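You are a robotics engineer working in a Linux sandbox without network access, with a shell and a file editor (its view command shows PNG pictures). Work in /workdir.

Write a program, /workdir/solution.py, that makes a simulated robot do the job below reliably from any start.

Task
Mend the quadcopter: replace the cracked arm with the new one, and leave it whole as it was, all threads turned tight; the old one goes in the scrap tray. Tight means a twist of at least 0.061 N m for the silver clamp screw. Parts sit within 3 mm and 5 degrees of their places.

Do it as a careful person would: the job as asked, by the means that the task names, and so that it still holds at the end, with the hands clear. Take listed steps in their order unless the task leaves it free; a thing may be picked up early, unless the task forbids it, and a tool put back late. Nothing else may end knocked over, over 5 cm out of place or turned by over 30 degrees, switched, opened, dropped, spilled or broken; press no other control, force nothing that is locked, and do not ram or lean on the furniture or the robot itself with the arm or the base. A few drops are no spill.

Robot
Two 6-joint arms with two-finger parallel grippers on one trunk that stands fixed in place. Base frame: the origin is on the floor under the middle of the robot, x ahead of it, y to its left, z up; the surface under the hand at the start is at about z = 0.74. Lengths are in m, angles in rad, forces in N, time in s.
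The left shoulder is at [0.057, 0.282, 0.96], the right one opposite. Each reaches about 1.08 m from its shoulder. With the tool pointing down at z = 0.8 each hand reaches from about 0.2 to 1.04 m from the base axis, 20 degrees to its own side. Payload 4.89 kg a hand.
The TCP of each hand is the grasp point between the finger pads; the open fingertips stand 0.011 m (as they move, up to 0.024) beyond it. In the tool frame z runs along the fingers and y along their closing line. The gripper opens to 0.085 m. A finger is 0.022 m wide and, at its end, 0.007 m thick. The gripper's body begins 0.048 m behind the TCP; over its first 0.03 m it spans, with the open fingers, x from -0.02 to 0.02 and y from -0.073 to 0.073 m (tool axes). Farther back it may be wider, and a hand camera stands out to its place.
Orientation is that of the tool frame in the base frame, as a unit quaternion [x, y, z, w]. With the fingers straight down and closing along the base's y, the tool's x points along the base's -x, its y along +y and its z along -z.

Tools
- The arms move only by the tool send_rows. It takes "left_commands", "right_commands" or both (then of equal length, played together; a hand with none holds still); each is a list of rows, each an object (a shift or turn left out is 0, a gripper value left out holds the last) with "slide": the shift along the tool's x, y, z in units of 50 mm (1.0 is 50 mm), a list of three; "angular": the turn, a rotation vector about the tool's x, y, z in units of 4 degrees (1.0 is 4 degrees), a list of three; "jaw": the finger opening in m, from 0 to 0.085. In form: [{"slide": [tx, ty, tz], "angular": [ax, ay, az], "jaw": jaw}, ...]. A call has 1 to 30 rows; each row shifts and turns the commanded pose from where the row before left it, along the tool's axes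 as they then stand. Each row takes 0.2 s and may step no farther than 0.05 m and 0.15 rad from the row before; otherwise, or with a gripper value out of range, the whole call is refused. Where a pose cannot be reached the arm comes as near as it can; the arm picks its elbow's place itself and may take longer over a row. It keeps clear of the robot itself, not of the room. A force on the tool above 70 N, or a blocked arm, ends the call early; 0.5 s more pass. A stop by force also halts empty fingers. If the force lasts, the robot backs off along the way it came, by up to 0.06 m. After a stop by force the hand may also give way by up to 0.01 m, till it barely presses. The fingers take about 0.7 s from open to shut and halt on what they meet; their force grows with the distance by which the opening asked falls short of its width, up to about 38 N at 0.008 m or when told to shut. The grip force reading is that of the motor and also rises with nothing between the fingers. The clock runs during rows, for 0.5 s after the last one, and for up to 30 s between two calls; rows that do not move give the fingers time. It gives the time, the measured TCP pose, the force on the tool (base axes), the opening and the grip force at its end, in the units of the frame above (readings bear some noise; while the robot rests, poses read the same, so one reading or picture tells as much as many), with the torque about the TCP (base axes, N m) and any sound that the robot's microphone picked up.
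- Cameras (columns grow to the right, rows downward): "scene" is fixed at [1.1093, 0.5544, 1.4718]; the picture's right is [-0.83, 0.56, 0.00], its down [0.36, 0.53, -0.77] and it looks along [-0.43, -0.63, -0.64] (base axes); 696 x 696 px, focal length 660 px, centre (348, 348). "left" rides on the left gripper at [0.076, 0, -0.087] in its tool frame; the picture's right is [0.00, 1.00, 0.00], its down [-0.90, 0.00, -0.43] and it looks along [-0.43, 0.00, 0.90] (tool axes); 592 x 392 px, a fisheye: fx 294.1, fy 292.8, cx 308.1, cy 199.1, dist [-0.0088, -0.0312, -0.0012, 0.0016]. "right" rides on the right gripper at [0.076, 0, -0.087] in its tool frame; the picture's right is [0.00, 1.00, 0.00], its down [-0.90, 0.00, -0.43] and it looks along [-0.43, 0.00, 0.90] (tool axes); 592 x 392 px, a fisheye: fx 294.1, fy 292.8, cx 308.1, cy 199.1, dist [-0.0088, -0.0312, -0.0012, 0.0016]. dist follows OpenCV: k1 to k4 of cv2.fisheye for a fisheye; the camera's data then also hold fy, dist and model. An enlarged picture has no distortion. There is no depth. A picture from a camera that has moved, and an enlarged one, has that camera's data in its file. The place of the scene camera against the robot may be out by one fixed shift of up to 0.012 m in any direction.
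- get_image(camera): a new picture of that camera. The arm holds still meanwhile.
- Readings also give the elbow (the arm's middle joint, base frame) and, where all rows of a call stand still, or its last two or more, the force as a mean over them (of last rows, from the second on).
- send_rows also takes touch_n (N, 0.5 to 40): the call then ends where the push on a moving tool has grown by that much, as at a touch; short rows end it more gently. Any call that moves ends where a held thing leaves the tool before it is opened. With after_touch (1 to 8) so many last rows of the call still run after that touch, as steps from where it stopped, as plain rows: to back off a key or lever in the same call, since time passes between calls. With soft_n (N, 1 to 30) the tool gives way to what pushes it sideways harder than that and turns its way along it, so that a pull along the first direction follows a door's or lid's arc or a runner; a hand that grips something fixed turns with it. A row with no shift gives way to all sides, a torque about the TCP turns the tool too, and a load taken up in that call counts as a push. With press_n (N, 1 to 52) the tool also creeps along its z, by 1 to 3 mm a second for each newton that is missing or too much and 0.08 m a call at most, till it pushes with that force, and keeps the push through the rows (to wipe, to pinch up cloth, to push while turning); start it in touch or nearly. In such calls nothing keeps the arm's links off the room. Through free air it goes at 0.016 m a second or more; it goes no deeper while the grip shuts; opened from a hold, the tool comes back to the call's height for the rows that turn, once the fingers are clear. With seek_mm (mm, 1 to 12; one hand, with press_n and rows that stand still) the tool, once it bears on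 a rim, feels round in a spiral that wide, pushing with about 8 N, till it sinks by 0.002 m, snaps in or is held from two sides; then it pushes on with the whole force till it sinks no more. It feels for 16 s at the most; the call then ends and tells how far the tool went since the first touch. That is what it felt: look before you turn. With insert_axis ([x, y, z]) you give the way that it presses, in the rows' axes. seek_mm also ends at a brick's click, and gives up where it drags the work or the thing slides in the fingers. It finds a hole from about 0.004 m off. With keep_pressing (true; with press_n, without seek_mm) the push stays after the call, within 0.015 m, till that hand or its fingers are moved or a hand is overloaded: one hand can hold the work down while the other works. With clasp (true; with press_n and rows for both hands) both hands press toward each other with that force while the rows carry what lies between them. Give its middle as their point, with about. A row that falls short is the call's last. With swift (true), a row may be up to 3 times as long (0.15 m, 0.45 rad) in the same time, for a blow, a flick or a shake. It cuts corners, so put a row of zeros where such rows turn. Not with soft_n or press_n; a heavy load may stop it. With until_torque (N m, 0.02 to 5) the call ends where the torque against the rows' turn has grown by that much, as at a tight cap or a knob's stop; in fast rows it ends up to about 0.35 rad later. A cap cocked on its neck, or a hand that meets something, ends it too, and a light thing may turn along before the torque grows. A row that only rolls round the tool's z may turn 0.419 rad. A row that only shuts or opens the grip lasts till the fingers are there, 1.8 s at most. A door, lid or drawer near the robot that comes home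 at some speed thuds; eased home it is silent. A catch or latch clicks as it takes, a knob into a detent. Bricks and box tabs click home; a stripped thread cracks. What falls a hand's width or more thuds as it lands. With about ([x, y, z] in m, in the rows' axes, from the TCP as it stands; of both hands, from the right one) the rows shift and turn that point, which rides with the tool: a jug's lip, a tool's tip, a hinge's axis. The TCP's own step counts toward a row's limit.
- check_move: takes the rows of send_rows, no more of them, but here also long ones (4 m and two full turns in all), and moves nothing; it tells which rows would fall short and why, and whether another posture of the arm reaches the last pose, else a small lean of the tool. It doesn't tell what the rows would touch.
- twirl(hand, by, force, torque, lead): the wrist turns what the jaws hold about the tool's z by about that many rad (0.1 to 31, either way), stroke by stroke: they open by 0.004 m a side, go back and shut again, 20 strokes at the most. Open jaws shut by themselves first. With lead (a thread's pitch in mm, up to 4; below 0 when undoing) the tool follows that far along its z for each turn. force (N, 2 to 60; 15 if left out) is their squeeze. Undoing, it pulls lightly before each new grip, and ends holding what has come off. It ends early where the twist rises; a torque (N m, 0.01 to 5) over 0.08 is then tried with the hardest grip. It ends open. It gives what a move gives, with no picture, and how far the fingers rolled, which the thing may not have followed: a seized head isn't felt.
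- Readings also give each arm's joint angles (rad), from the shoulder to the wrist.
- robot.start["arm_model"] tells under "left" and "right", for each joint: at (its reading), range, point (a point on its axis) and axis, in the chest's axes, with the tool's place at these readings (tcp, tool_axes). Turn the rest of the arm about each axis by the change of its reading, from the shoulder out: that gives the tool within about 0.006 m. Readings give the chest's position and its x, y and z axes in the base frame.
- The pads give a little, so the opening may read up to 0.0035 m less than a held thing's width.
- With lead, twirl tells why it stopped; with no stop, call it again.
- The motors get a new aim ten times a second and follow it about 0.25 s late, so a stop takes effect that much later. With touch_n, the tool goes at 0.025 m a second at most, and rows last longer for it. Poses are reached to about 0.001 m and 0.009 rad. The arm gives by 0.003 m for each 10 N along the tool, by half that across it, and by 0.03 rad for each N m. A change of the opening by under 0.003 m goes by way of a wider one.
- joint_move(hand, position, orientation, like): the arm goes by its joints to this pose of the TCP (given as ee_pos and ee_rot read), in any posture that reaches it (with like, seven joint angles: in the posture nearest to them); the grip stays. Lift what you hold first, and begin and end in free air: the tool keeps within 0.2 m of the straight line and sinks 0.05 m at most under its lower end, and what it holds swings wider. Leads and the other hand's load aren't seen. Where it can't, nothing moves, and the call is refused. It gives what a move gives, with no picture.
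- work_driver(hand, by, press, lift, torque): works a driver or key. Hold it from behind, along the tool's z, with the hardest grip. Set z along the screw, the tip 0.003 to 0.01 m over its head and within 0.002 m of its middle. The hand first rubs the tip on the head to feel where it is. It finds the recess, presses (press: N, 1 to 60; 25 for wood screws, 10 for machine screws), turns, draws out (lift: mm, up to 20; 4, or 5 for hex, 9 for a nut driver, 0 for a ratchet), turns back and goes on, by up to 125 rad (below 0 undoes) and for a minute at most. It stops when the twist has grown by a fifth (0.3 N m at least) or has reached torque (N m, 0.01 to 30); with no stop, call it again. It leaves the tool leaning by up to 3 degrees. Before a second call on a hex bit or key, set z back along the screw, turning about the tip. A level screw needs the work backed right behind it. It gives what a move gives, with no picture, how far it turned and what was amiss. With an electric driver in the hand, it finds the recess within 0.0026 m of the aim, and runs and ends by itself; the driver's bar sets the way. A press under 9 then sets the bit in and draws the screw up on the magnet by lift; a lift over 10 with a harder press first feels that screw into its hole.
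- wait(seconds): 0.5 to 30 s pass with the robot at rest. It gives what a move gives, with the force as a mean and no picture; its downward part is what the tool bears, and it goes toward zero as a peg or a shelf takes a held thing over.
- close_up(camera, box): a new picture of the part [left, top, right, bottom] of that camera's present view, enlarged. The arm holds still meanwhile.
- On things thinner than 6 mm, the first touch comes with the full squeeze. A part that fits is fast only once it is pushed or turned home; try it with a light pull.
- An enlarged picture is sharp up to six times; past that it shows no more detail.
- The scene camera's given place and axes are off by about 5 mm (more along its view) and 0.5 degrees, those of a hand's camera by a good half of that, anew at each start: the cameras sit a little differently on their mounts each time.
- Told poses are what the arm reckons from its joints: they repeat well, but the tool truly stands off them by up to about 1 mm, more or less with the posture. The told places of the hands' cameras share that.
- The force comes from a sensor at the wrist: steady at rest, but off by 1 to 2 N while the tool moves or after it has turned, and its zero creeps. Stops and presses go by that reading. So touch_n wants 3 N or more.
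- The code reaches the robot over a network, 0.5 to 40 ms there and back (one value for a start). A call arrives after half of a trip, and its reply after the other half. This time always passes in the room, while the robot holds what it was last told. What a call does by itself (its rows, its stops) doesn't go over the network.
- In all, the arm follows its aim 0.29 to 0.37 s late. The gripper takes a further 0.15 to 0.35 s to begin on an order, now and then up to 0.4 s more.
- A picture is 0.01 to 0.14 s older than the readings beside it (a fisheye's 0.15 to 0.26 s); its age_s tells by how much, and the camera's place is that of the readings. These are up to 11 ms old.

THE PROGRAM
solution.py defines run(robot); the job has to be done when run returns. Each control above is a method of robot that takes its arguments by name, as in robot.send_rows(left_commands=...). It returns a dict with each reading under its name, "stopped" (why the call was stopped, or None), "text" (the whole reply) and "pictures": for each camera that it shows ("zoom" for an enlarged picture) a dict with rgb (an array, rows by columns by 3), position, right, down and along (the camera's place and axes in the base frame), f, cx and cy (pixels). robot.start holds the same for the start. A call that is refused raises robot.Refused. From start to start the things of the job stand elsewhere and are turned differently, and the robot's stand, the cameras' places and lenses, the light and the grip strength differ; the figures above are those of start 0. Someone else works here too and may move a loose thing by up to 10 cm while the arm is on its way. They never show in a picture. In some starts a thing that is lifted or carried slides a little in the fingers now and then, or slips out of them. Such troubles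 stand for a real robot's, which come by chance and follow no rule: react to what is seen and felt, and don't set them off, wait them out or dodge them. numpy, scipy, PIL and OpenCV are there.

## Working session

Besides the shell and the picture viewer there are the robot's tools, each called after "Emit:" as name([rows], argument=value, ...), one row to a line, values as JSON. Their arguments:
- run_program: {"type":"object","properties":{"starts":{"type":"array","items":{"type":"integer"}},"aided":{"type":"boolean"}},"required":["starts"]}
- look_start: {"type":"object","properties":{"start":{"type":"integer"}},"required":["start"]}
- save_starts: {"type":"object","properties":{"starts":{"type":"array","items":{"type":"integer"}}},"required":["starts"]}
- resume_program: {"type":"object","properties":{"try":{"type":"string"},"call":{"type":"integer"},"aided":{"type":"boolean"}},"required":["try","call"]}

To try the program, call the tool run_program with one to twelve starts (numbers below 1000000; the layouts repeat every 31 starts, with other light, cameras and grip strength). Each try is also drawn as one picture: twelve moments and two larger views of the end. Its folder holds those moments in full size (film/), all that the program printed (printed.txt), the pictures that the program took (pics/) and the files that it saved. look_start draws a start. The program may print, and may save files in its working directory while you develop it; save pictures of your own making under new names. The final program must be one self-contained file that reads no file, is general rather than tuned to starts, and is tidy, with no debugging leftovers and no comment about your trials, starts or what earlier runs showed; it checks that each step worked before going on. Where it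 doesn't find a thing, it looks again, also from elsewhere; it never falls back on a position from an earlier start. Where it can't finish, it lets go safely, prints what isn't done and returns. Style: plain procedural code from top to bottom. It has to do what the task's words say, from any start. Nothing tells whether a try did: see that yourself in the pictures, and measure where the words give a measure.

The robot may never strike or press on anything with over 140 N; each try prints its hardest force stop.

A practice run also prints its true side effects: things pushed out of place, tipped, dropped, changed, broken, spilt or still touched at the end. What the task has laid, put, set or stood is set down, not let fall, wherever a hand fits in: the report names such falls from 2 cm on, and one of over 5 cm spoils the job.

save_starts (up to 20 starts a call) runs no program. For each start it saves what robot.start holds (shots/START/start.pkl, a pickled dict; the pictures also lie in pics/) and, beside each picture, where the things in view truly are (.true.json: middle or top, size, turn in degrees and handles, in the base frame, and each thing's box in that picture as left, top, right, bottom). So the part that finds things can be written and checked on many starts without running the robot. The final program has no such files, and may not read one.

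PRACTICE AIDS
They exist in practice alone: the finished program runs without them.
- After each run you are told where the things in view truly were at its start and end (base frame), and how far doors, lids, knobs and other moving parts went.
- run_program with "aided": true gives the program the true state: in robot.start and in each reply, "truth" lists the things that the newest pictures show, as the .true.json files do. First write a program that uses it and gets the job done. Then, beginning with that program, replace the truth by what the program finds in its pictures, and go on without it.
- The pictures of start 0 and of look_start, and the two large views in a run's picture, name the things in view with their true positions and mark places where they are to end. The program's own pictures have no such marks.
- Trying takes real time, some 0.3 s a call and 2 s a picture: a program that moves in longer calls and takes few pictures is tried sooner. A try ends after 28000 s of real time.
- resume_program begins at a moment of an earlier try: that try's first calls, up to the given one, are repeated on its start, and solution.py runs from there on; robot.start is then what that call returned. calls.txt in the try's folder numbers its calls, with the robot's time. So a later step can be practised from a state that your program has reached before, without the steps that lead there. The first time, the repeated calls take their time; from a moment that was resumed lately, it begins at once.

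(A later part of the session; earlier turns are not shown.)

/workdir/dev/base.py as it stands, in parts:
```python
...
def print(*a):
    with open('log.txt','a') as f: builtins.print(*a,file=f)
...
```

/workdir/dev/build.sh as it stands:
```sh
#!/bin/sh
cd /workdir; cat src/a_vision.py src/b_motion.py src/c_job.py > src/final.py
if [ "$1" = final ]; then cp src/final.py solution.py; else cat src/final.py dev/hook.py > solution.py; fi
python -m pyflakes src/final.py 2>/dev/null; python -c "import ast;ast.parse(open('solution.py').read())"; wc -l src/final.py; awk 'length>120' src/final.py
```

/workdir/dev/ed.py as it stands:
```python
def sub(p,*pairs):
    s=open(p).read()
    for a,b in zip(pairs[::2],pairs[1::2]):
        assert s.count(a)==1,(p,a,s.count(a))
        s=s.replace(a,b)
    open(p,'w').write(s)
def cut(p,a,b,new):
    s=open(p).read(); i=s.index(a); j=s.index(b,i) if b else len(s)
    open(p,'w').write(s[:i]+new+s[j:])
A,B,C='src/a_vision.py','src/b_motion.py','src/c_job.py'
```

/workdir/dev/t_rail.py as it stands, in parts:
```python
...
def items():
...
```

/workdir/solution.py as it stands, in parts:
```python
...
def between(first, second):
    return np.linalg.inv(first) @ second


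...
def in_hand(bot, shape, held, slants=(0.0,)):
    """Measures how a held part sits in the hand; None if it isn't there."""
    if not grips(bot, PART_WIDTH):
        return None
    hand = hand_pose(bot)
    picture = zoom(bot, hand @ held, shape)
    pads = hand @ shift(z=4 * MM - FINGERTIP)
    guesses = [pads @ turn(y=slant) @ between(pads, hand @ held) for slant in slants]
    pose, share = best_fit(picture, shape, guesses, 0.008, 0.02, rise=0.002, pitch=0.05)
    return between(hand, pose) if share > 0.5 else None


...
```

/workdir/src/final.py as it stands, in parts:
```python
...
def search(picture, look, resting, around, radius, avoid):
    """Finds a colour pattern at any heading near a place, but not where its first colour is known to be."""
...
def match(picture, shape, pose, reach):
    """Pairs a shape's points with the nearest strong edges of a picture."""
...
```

View /workdir/dev/t1.png

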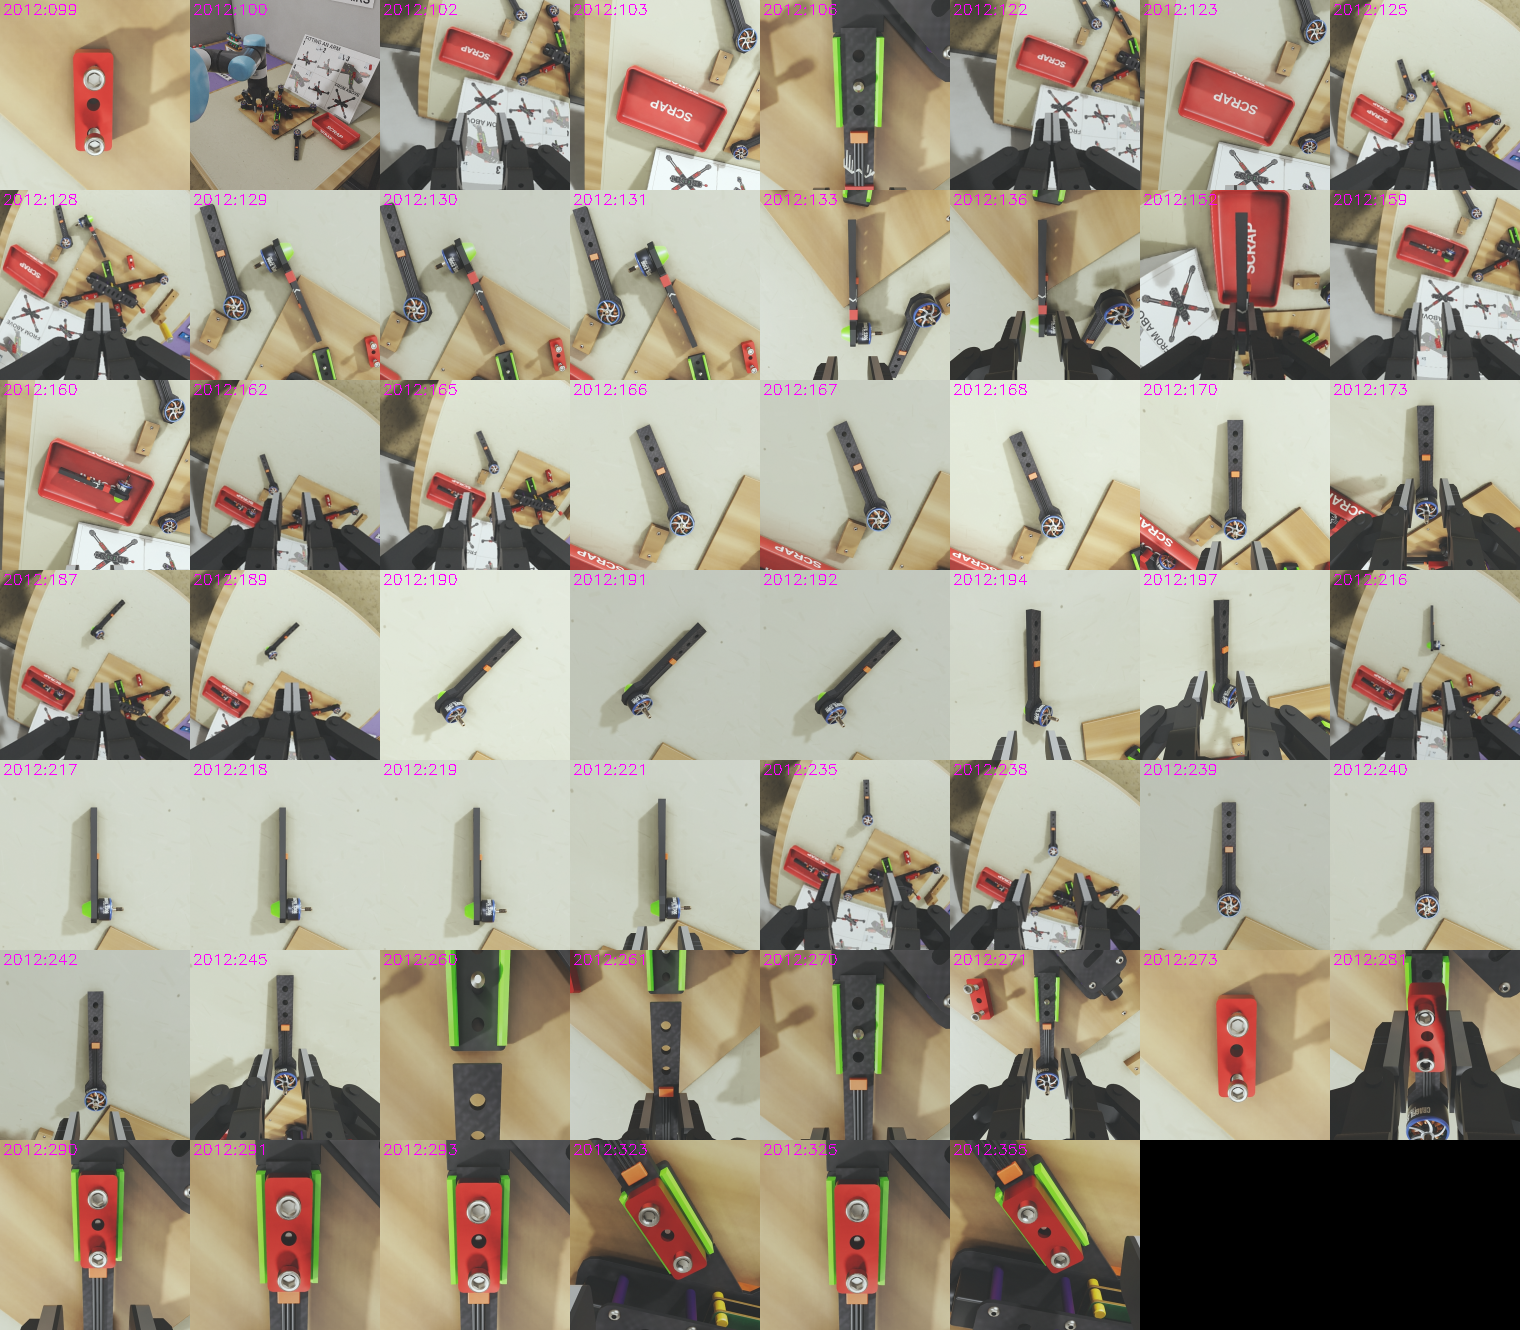

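View /workdir/dev/t.png

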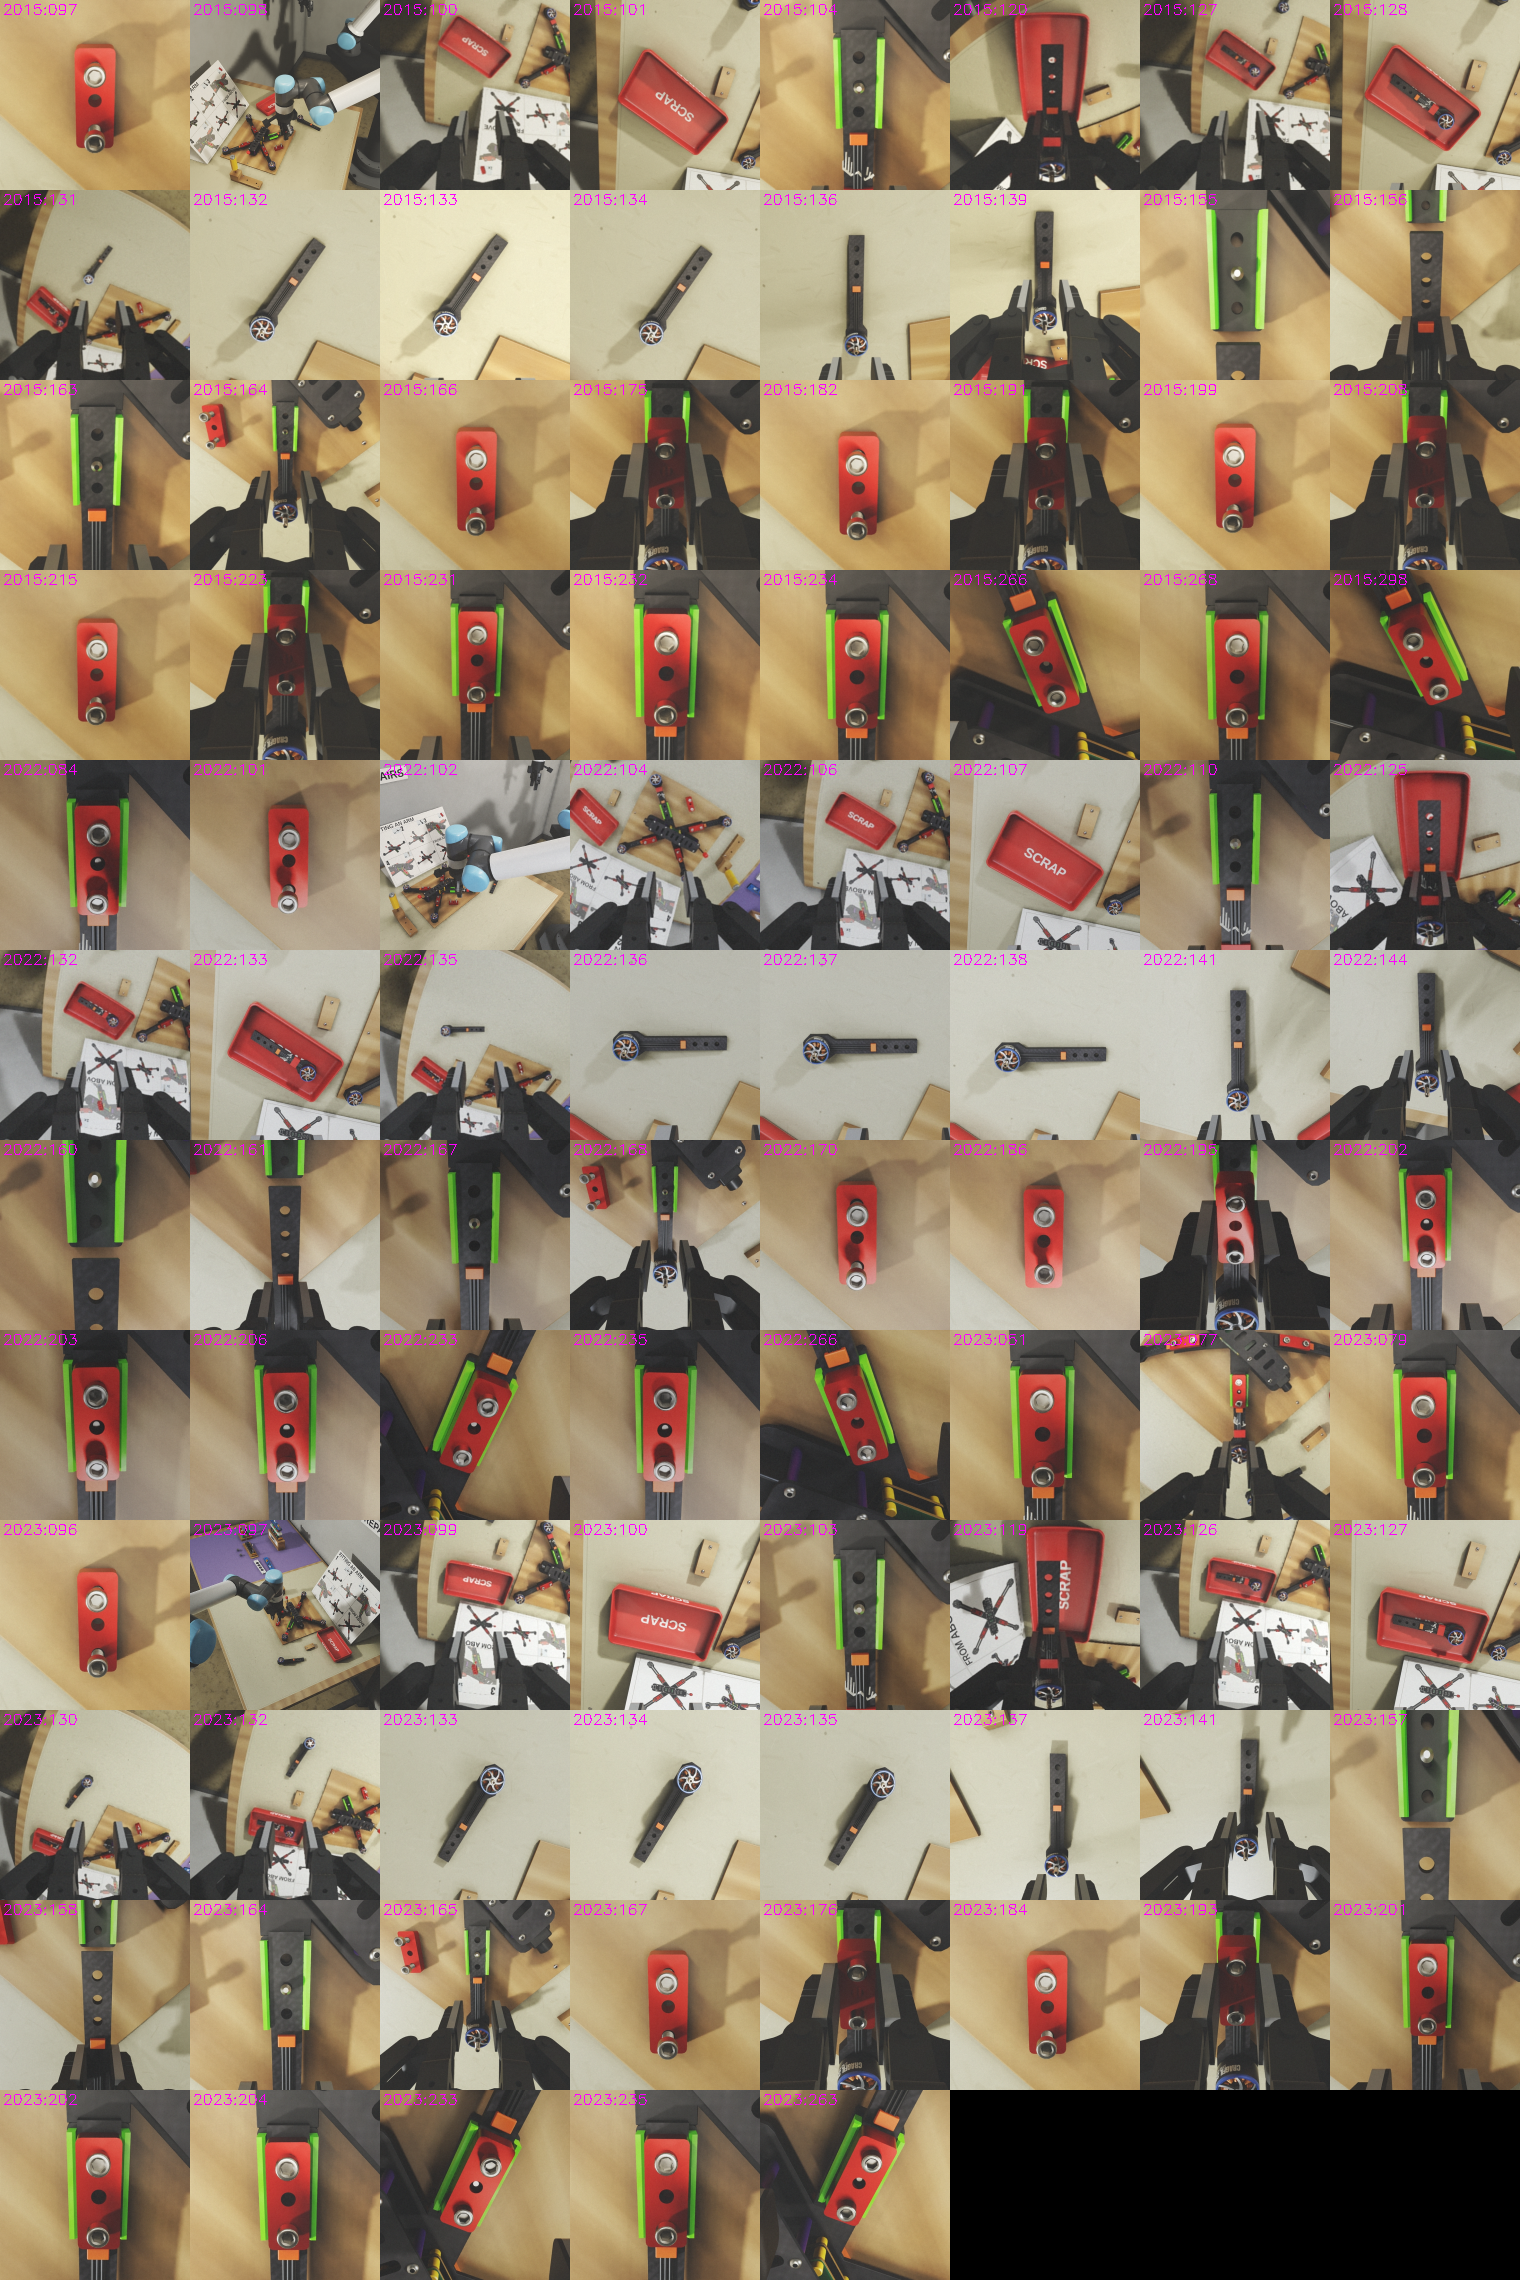

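```bash
cd /workdir && cat dev/tp.py; cat dev/base.py | head -40; cat > dev/t_inh.py <<'E'
import glob,re
out=[]
for f in sorted(glob.glob('runs/0[23]*/log.txt')):
    L=open(f).read().split('\n')
    for a,b in zip(L,L[1:]):
        if 'put_clamp_back/in_hand/zoom' in a: out.append((b.split()[3],f[5:-8],a.split()[0],b[22:]))
out.sort(); print(len(out))
for o in out[:14]+out[len(out)//2:len(out)//2+1]+out[-2:]: print(o)
E
python dev/t_inh.py; ls runs/040_start2015/pics | grep -E "^(175|191|207|208|223)"; cat runs/040_start2015/pics/175*.json; sed -n 138,165p runs/040_start2022/calls.txt | tr '\n' ';'
```

```text
import pickle,glob,cv2,numpy as np,sys
sys.path.insert(0,'src'); from final import *
def fits(run):
    out=[]
    with open(f'runs/{run}/fits.pkl','rb') as f:
        while True:
            try: out.append(pickle.load(f))
            except EOFError: return out
def pic(run,i):
    p=pickle.load(open(f'runs/{run}/k{i:03d}.pkl','rb')); p['rgb']=cv2.imread(f'runs/{run}/k{i:03d}.png')[:,:,::-1].copy()
    return develop(p,pickle.load(open(f'runs/{run}/cal.pkl','rb'))['mount'])
def cases(pat):
    for r in sorted(glob.glob(f'runs/{pat}_*')):
        run=r[5:]; best={}
        for f in fits(run):
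            if f['name'] in('TIPPED_CLAMP','CLAMP') and 'locate' not in f['where'] and (f['id'] not in best or f['share']>best[f['id']]['share']): best[f['id']]=f
        for i,f in best.items():
            if f['name']=='TIPPED_CLAMP' and f['share']>0.6: yield run,i,f
if __name__=='__main__':
    ims=[]
    for run,i,f in cases('022'):
        p=pic(run,i); xs,ys=np.meshgrid(np.arange(-26,26,0.2),np.arange(-22,22,0.2))
        pts=np.stack([xs,ys,np.full_like(xs,8)],-1)*MM
        im=sample(p['rgb'],project(p,carry(f['pose'],pts))).copy()
        cv2.putText(im,f"{run[9:]}:{i} {f['share']:.2f} {head_side(p,f['pose']):.0f}",(2,14),0,0.5,(0,0,255),1); ims.append(im)
    print(len(ims))
    while len(ims)%6: ims.append(ims[0]*0)
    cv2.imwrite('dev/t.png',np.vstack([np.hstack(ims[i:i+6]) for i in range(0,len(ims),6)])[:,:,::-1])
import numpy as np, cv2, pickle
from scipy.spatial.transform import Rotation as Rot
S={'cmd':{}}
Z=np.array([0,0,1.])
FLIP=np.diag([-1.,1,-1])
def frame(yaw,lean=(0,0,0)):
    return (Rot.from_rotvec(lean)*Rot.from_euler('z',yaw)).as_matrix()@FLIP
def pose(h):
    r=S['last']; return np.array(r[h+'_ee_pos']),Rot.from_quat(r[h+'_ee_rot']).as_matrix()
def azim(h,p):
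    sg=1 if h=='left' else -1
    d=np.array(p[:2])-[0.06,0.42*sg]
    return np.arctan2(d[1],d[0])+sg*np.arcsin(0.1333/np.linalg.norm(d))
def wrap(a): return (a+np.pi)%(2*np.pi)-np.pi
def sync(h):
    p,R=pose(h); z=-R[:,2]; ax=np.cross(Z,z); n=np.linalg.norm(ax)
    lean=ax/n*np.arcsin(n) if n>1e-9 else np.zeros(3)
    M=Rot.from_rotvec(-lean).as_matrix()@R@FLIP
    a=azim(h,p); yaw=a+wrap(np.arctan2(M[1,0],M[0,0])-a)
    S['cmd'][h]=(p,yaw,lean)
def init(robot):
    S['robot']=robot;S['last']=robot.start
    if 'left_ee_pos' not in robot.start: call('wait',seconds=0.5)
    for h in ('left','right'): sync(h)
def call(name,**k):
    r=getattr(S['robot'],name)(**k)
    S['n']=S.get('n',0)+1
    if 'left_ee_pos' in r: S['last']=r
    if name in('twirl','joint_move'): sync(k['hand'])
    return r
def leg(h,p=None,yaw=None,lean=None,step=0.045,jaw=None,turn=None):
    p0,y0,l0=S['cmd'][h]
    p=p0 if p is None else np.array(p,float); yaw=y0 if yaw is None else yaw; lean=l0 if lean is None else np.array(lean,float)
    dl=np.linalg.norm(lean-l0)
    if turn is None: turn=0.41 if dl<1e-9 and (S.get('mix') or np.linalg.norm(p-p0)<1e-9) else 0.145
    n=int(max(1,np.ceil(np.linalg.norm(p-p0)/step),np.ceil((abs(yaw-y0)+dl)/turn)))
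    out=[];R=frame(y0,l0)
    for i in range(1,n+1):
        Q=frame(y0+(yaw-y0)*i/n,l0+(lean-l0)*i/n)
        row={'slide':np.round(R.T@(p-p0)/n/0.05,7).tolist(),'angular':np.round(Rot.from_matrix(R.T@Q).as_rotvec()/np.radians(4),7).tolist()}
94
('0.44', '023_start0', '166', '4 moved [0.4 0.4 0.2] [0.0 0.6 0.1] at [822.7 54.7 788.3] ERR [1.3 0.3 -2.2] [-0.1 0.8 -0.2]')
('0.46', '032_start111', '298', '6 moved [0.3 0.0 -0.7] [0.0 -3.1 0.2] at [859.8 90.1 788.6] ERR [1.2 -0.1 -1.9] [0.0 -3.1 0.5]')
('0.46', '032_start111', '313', '6 moved [-0.4 -0.0 -0.1] [-0.0 -0.5 0.3] at [860.0 89.5 789.2] ERR [0.0 0.5 -0.3] [0.0 -0.5 0.6]')
('0.47', '032_start111', '328', '7 moved [-1.4 -0.1 -0.0] [-0.0 -0.4 -0.0] at [861.3 89.5 788.7] ERR [-0.3 0.5 0.2] [0.2 -0.5 0.2]')
('0.47', '032_start111', '343', '7 moved [0.8 0.2 -1.5] [0.0 -3.2 0.0] at [859.1 89.3 787.7] ERR [0.9 0.7 -1.8] [0.1 -2.9 0.3]')
('0.48', '022_start3', '242', '8 moved [2.0 0.8 -1.4] [-0.0 0.0 -0.6] at [857.5 16.3 787.7] ERR [0.6 0.7 -2.8] [0.0 0.0 -1.7]')
('0.48', '023_start0', '187', '8 moved [-1.1 -0.0 -0.1] [-0.0 0.7 0.3] at [825.2 54.8 788.8] ERR [-0.2 0.2 0.3] [0.3 0.8 0.3]')
('0.48', '032_start111', '283', '8 moved [0.9 0.2 -0.4] [-0.0 -1.2 0.1] at [858.9 89.5 787.6] ERR [1.1 0.5 -0.9] [0.0 -1.2 0.5]')
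('0.51', '023_start0', '200', '1 moved [0.7 0.4 -1.4] [-0.0 0.7 0.1] at [823.0 55.1 787.6] ERR [1.0 -0.1 -1.9] [-0.1 0.8 -0.0]')
('0.54', '022_start3', '206', '4 moved [3.1 0.4 -2.1] [-0.0 0.5 0.2] at [856.1 16.9 787.0] ERR [2.9 1.1 -2.5] [-0.1 0.7 0.5]')
('0.54', '022_start6', '199', '4 moved [1.1 -0.5 -2.5] [0.0 2.0 -0.7] at [893.5 125.3 786.5] ERR [2.5 -0.3 -2.0] [-0.1 2.0 -0.5]')
('0.54', '032_start90', '251', '4 moved [0.2 -0.3 -0.9] [0.0 0.1 -0.2] at [858.4 91.4 787.3] ERR [0.6 -0.4 -0.2] [-0.0 0.6 -0.3]')
('0.54', '034_start119', '218', '4 moved [0.3 0.5 -0.4] [0.0 -1.1 0.1] at [894.6 125.6 787.9] ERR [0.4 -0.6 -1.6] [0.3 -0.9 0.0]')
('0.54', '034_start125', '235', '4 moved [0.7 0.9 -0.2] [-0.0 0.1 0.3] at [858.7 88.6 787.7] ERR [0.3 0.4 0.2] [0.1 0.5 0.5]')
('0.77', '024_start76', '345', '7 moved [1.3 0.1 -0.2] [0.0 -1.1 0.1] at [891.5 124.0 789.6] ERR [2.5 0.0 -0.9] [-0.2 -1.1 0.4]')
('0.88', '034_start122', '231', '8 moved [0.2 0.9 -0.2] [0.0 -0.8 -0.0] at [788.6 16.9 788.2] ERR [0.4 1.1 -0.3] [0.0 -0.6 0.2]')
('0.89', '032_start106', '243', '9 moved [0.2 -0.1 0.6] [-0.0 -0.5 -0.0] at [788.3 18.1 789.6] ERR [-0.3 -0.1 0.1] [-0.3 -0.7 0.1]')
175_zoom.json
175_zoom.png
191_zoom.json
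191_zoom.png
208_zoom.json
208_zoom.png
223_zoom.json
223_zoom.png
{"position": [0.9025, 0.0554, 0.9043], "right": [0.0118, -0.9999, -0.0012], "down": [-0.9025, -0.0112, 0.4306], "along": [-0.4306, -0.004, -0.9026], "f": 924.2, "cx": 292.3, "cy": 104.1, "age_s": 0.228}138 287.5 s close_up;139 289.4 s send_rows;140 289.4 s close_up;141 291.7 s send_rows;142 293.0 s send_rows;143 294.3 s send_rows;144 298.0 s send_rows;145 299.3 s send_rows;146 302.0 s send_rows;147 304.3 s send_rows;148 305.6 s send_rows;149 307.9 s send_rows;150 311.2 s send_rows;151 312.5 s send_rows;152 314.2 s send_rows;153 315.5 s send_rows;154 315.5 s close_up;155 317.8 s send_rows;156 319.1 s send_rows;157 320.4 s send_rows;158 324.1 s send_rows;159 325.4 s send_rows;160 328.1 s send_rows;161 330.4 s send_rows;162 330.4 s close_up;163 332.0 s send_rows;164 333.3 s send_rows;165 335.7 s send_rows;
```

```bash
cd /workdir && cat > dev/audit.py <<'E'
import glob,re,sys,collections,numpy as np
G=collections.defaultdict(list)
for f in sorted(sum((glob.glob(f'runs/{p}*/log.txt') for p in sys.argv[1:]),[])):
    cur=None;prev=''
    for l in list(open(f))+['0 end']:
        if re.match(r'\d',l):
            if cur and cur['fits']:
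                by=collections.defaultdict(list)
                for n,s,e in cur['fits']: by['ARMx' if re.match(r'ARM-?\d',n) else n].append((s,e))
                for n,v in by.items(): G[(cur['prev'],cur['w'],n)].append((*max(v),f[5:-8],cur['id']))
            w=l.split()[1]
            cur=dict(w=w,id=l.split()[0],fits=[],prev=prev if 'measure_seat' in w else '') if ' PIC ' in l else None
            if ' PIC ' not in l: prev=w.split('/')[-2:][0]
        elif l.startswith('   fit') and cur:
            m=re.search(r'ERR \[([^\]]*)\]',l); e=round(float(np.linalg.norm(np.array(m[1].split(),float)[:2])),1) if m else -1
            cur['fits'].append((l.split()[1],float(l.split()[3]),e))
for k,v in sorted(G.items()):
    if 'locate' in k[1] and k[2] not in('TRAY','SCREWED_CLAMP'): continue
    good=sorted(x for x in v if x[1]<3.5); bad=sorted(x for x in v if x[1]>=3.5)
    if len(good)>5: print(k,len(good),'good low',[x[0] for x in good[:7]],'med',good[len(good)//2][0],good[0][2:],'| bad',len(bad),[x[0] for x in bad[-4:]])
E
python dev/audit.py 02[3-9] 03
```

```text
('', 'find_clamp/zoom', 'CLAMP') 6 good low [0.86, 0.87, 0.87, 0.88, 0.89, 0.9] med 0.88 ('023_start0', '90') | bad 0 []
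('', 'find_cracked_arm/calibrate_camera/zoom', 'SCREWED_CLAMP') 269 good low [0.52, 0.54, 0.55, 0.62, 0.64, 0.65, 0.67] med 0.86 ('031_start90', '13') | bad 106 [0.98, 0.98, 0.98, 0.98]
('', 'find_cracked_arm/locate/zoom', 'SCREWED_CLAMP') 49 good low [0.8, 0.81, 0.82, 0.83, 0.84, 0.84, 0.84] med 0.9 ('030_start90', '5') | bad 29 [0.95, 0.95, 0.95, 0.95]
('', 'find_tray/locate/zoom', 'TRAY') 223 good low [0.46, 0.49, 0.49, 0.49, 0.52, 0.52, 0.52] med 0.66 ('032_start106', '82') | bad 2 [0.66, 0.66]
('', 'is_seated/measure/zoom', 'ARM') 70 good low [0.57, 0.64, 0.64, 0.66, 0.67, 0.67, 0.67] med 0.74 ('032_start112', '217') | bad 1 [0.33]
('', 'is_seated/measure/zoom', 'CLAMP') 70 good low [0.77, 0.78, 0.78, 0.79, 0.79, 0.79, 0.79] med 0.85 ('031_start96', '220') | bad 2 [0.38, 0.45]
('', 'pick_arm/look_at_arm/zoom', 'ARM') 149 good low [0.46, 0.49, 0.5, 0.55, 0.56, 0.56, 0.57] med 0.9 ('034_start122', '103') | bad 3 [0.3, 0.49, 0.65]
('', 'pick_arm/measure/zoom', 'ARM') 151 good low [0.43, 0.47, 0.5, 0.61, 0.63, 0.65, 0.65] med 0.89 ('034_start122', '106') | bad 3 [0.04, 0.47, 0.58]
('', 'put_clamp_back/find_clamp/zoom', 'CLAMP') 81 good low [0.21, 0.78, 0.81, 0.82, 0.82, 0.83, 0.84] med 0.88 ('023_start23', '126') | bad 10 [0.5, 0.5, 0.52, 0.54]
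('', 'put_clamp_back/in_hand/zoom', 'CLAMP') 75 good low [0.44, 0.46, 0.46, 0.47, 0.47, 0.48, 0.48] med 0.77 ('023_start0', '166') | bad 0 []
('', 'seat_new_arm/in_hand/zoom', 'ARM_ROOT') 88 good low [0.83, 0.87, 0.87, 0.88, 0.88, 0.88, 0.88] med 0.99 ('031_start102', '152') | bad 3 [0.17, 0.28, 0.74]
('', 'set_clamp_aside/find_clamp/zoom', 'CLAMP') 84 good low [0.8, 0.8, 0.81, 0.81, 0.81, 0.81, 0.81] med 0.88 ('023_start68', '82') | bad 7 [0.0, 0.0, 0.0, 0.27]
('', 'tighten_screws/head_is_down/zoom', 'CLAMP') 134 good low [0.84, 0.87, 0.88, 0.89, 0.9, 0.91, 0.91] med 0.99 ('031_start97', '240') | bad 0 []
('', 'tighten_screws/head_is_down/zoom', 'head') 134 good low [0.72, 0.78, 0.78, 0.78, 0.81, 0.81, 0.81] med 0.94 ('025_start19', '326') | bad 0 []
('fit_new_arm', 'measure_seat/measure/zoom', 'EMPTY_SEAT') 92 good low [0.13, 0.26, 0.3, 0.35, 0.36, 0.39, 0.4] med 0.79 ('032_start113', '181') | bad 1 [0.12]
('look_at_clamp', 'measure_seat/measure/zoom', 'mixed') 367 good low [0.49, 0.52, 0.55, 0.56, 0.56, 0.56, 0.57] med 0.89 ('024_start73', '256') | bad 0 []
('put_clamp_back', 'measure_seat/measure/zoom', 'FILLED_SEAT') 72 good low [0.69, 0.71, 0.72, 0.72, 0.73, 0.74, 0.75] med 0.82 ('030_start91', '244') | bad 0 []
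('release', 'measure_seat/measure/zoom', 'FILLED_SEAT') 71 good low [0.52, 0.62, 0.63, 0.64, 0.74, 0.74, 0.81] med 0.94 ('023_start71', '167') | bad 0 []
('seat_new_arm', 'measure_seat/measure/zoom', 'EMPTY_SEAT') 10 good low [0.26, 0.31, 0.41, 0.42, 0.45, 0.46, 0.52] med 0.46 ('032_start113', '517') | bad 2 [0.13, 0.31]
('travel_near', 'measure_seat/measure/zoom', 'FILLED_SEAT') 71 good low [0.71, 0.74, 0.78, 0.79, 0.8, 0.8, 0.82] med 0.96 ('023_start69', '86') | bad 1 [0.41]
```

```bash
cd /workdir && cat >> dev/audit.py <<'E'
import os
if os.environ.get('V'):
    for k,v in G.items():
        if k[2] in ('mixed','EMPTY_SEAT','FILLED_SEAT') or 'calibrate' in k[1]: print(k); [print('   ',x) for x in sorted(x for x in v if x[2]!='032_start113')[:7] if x[0]<0.66]
E
V=1 python dev/audit.py 01[5-9] 02 03 | grep -v "good low"; cat dev/show.py | head -30
```

```text
('', 'find_cracked_arm/calibrate_camera/zoom', 'SCREWED_CLAMP')
    (0.52, 2.3, '031_start90', '13')
    (0.54, 2.3, '030_start90', '13')
    (0.55, 2.1, '032_start90', '13')
    (0.58, 2.4, '016_start6', '13')
    (0.6, 3.5, '030_start86', '13')
    (0.62, 2.6, '034_start117', '13')
    (0.63, 3.1, '019_start38', '13')
('', 'check_seat/measure/zoom', 'mixed')
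    (0.64, 1.0, '016_start24', '64')
('', 'sees_seat/measure/zoom', 'mixed')
('look_at_clamp', 'measure_seat/measure/zoom', 'mixed')
    (0.49, 0.9, '024_start73', '256')
    (0.52, 0.7, '024_start78', '289')
    (0.55, 1.6, '024_start76', '96')
    (0.56, 0.5, '034_start116', '268')
    (0.56, 0.9, '034_start122', '246')
    (0.56, 1.3, '032_start107', '206')
    (0.57, 0.4, '023_start64', '187')
('travel_near', 'measure_seat/measure/zoom', 'FILLED_SEAT')
    (0.41, 5.5, '024_start82', '103')
('fit_new_arm', 'measure_seat/measure/zoom', 'EMPTY_SEAT')
    (0.12, 3.8, '023_start71', '156')
    (0.26, 1.7, '032_start112', '205')
    (0.36, 1.1, '032_start112', '160')
    (0.39, 1.4, '023_start72', '181')
    (0.47, 0.5, '034_start120', '191')
    (0.49, 0.7, '034_start120', '163')
    (0.55, 1.2, '032_start114', '172')
('release', 'measure_seat/measure/zoom', 'FILLED_SEAT')
    (0.52, 0.8, '023_start71', '167')
    (0.63, 0.8, '032_start112', '216')
    (0.64, 1.3, '032_start112', '180')
('put_clamp_back', 'measure_seat/measure/zoom', 'FILLED_SEAT')
('', 'tighten_screws/head_is_down/zoom', 'mixed')
('seat_new_arm', 'measure_seat/measure/zoom', 'EMPTY_SEAT')
    (0.13, 20.1, '023_start71', '158')
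    (0.31, 15.2, '032_start112', '207')
    (0.41, 1.2, '023_start72', '183')
    (0.46, 1.3, '032_start112', '162')
('lift_cracked_arm', 'measure_seat/measure/zoom', 'FILLED_SEAT')
    (0.33, 2.6, '024_start82', '105')
('', 'calibrate_camera/zoom', 'SCREWED_CLAMP')
import sys; sys.path.insert(0,'dev')
from tp import *
def draw(p,shape,pose,txt=''):
    im=p['rgb'][:,:,::-1].copy(); pts,_,_=outline(p,shape,pose)
    for x,y in project(p,carry(pose,pts)): cv2.circle(im,(int(round(x)),int(round(y))),1,(255,255,0),-1)
    cv2.putText(im,txt,(5,25),0,0.8,(255,0,0),2); return cv2.resize(im,(560,560),interpolation=cv2.INTER_AREA)
def sheet(ims,n=3):
    while len(ims)%n: ims.append(ims[0]*0)
    cv2.imwrite('dev/t.png',np.vstack([np.hstack(ims[i:i+n]) for i in range(0,len(ims),n)]))
if __name__=='__main__':
    ims=[]
    for a in sys.argv[1:]:
        run,i=a.split(':'); f=max([f for f in fits(run) if f['id']==int(i)],key=lambda f:f['share'])
        ims.append(draw(pic(run,int(i)),f['shape'],f['pose'],f"{f['name']} {f['share']:.2f}"))
    sheet(ims)
```

```bash
cd /workdir && python dev/show.py 032_start112:205 032_start112:207 032_start112:217 023_start71:156 023_start72:181 034_start120:191 024_start73:256 034_start116:268 032_start111:298
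```

```text
(no output)
```

View /workdir/dev/t.png

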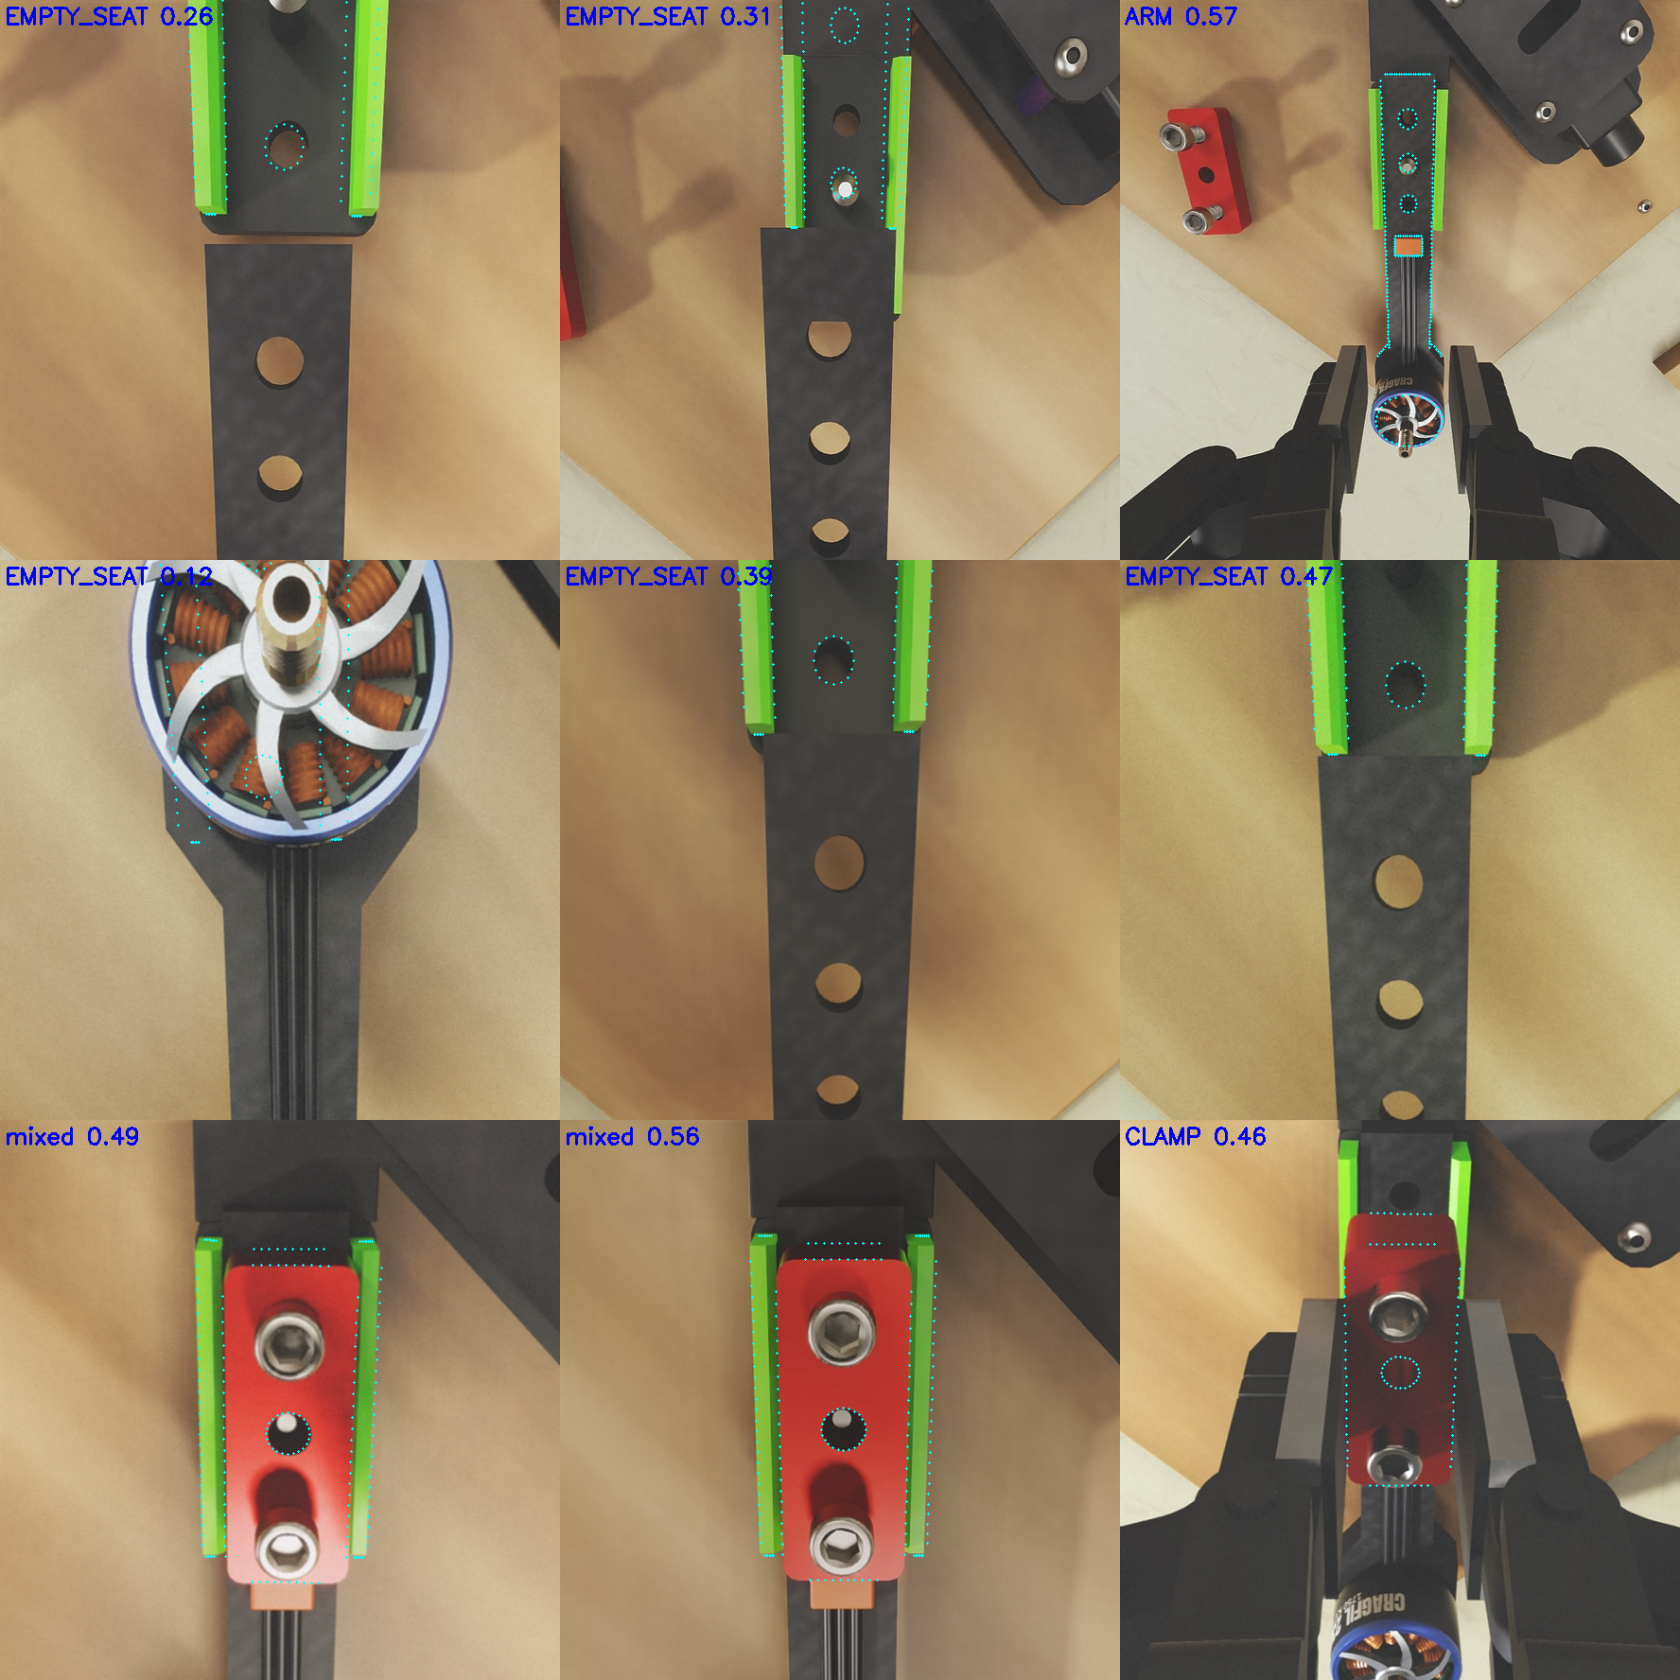

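```bash
cd /workdir && python - <<'E'
import sys; sys.path.insert(0,'dev')
from ed import *
sub(C,'return between(hand, pose) if share > 0.5 else None','return between(hand, pose) if share > 0.35 else None')
E
dev/build.sh final && diff solution.py dev/final_035.py; cp solution.py dev/final_041.py
```

```text
1218 src/final.py
841c841
<     return between(hand, pose) if share > 0.35 else None
---
>     return between(hand, pose) if share > 0.5 else None
```

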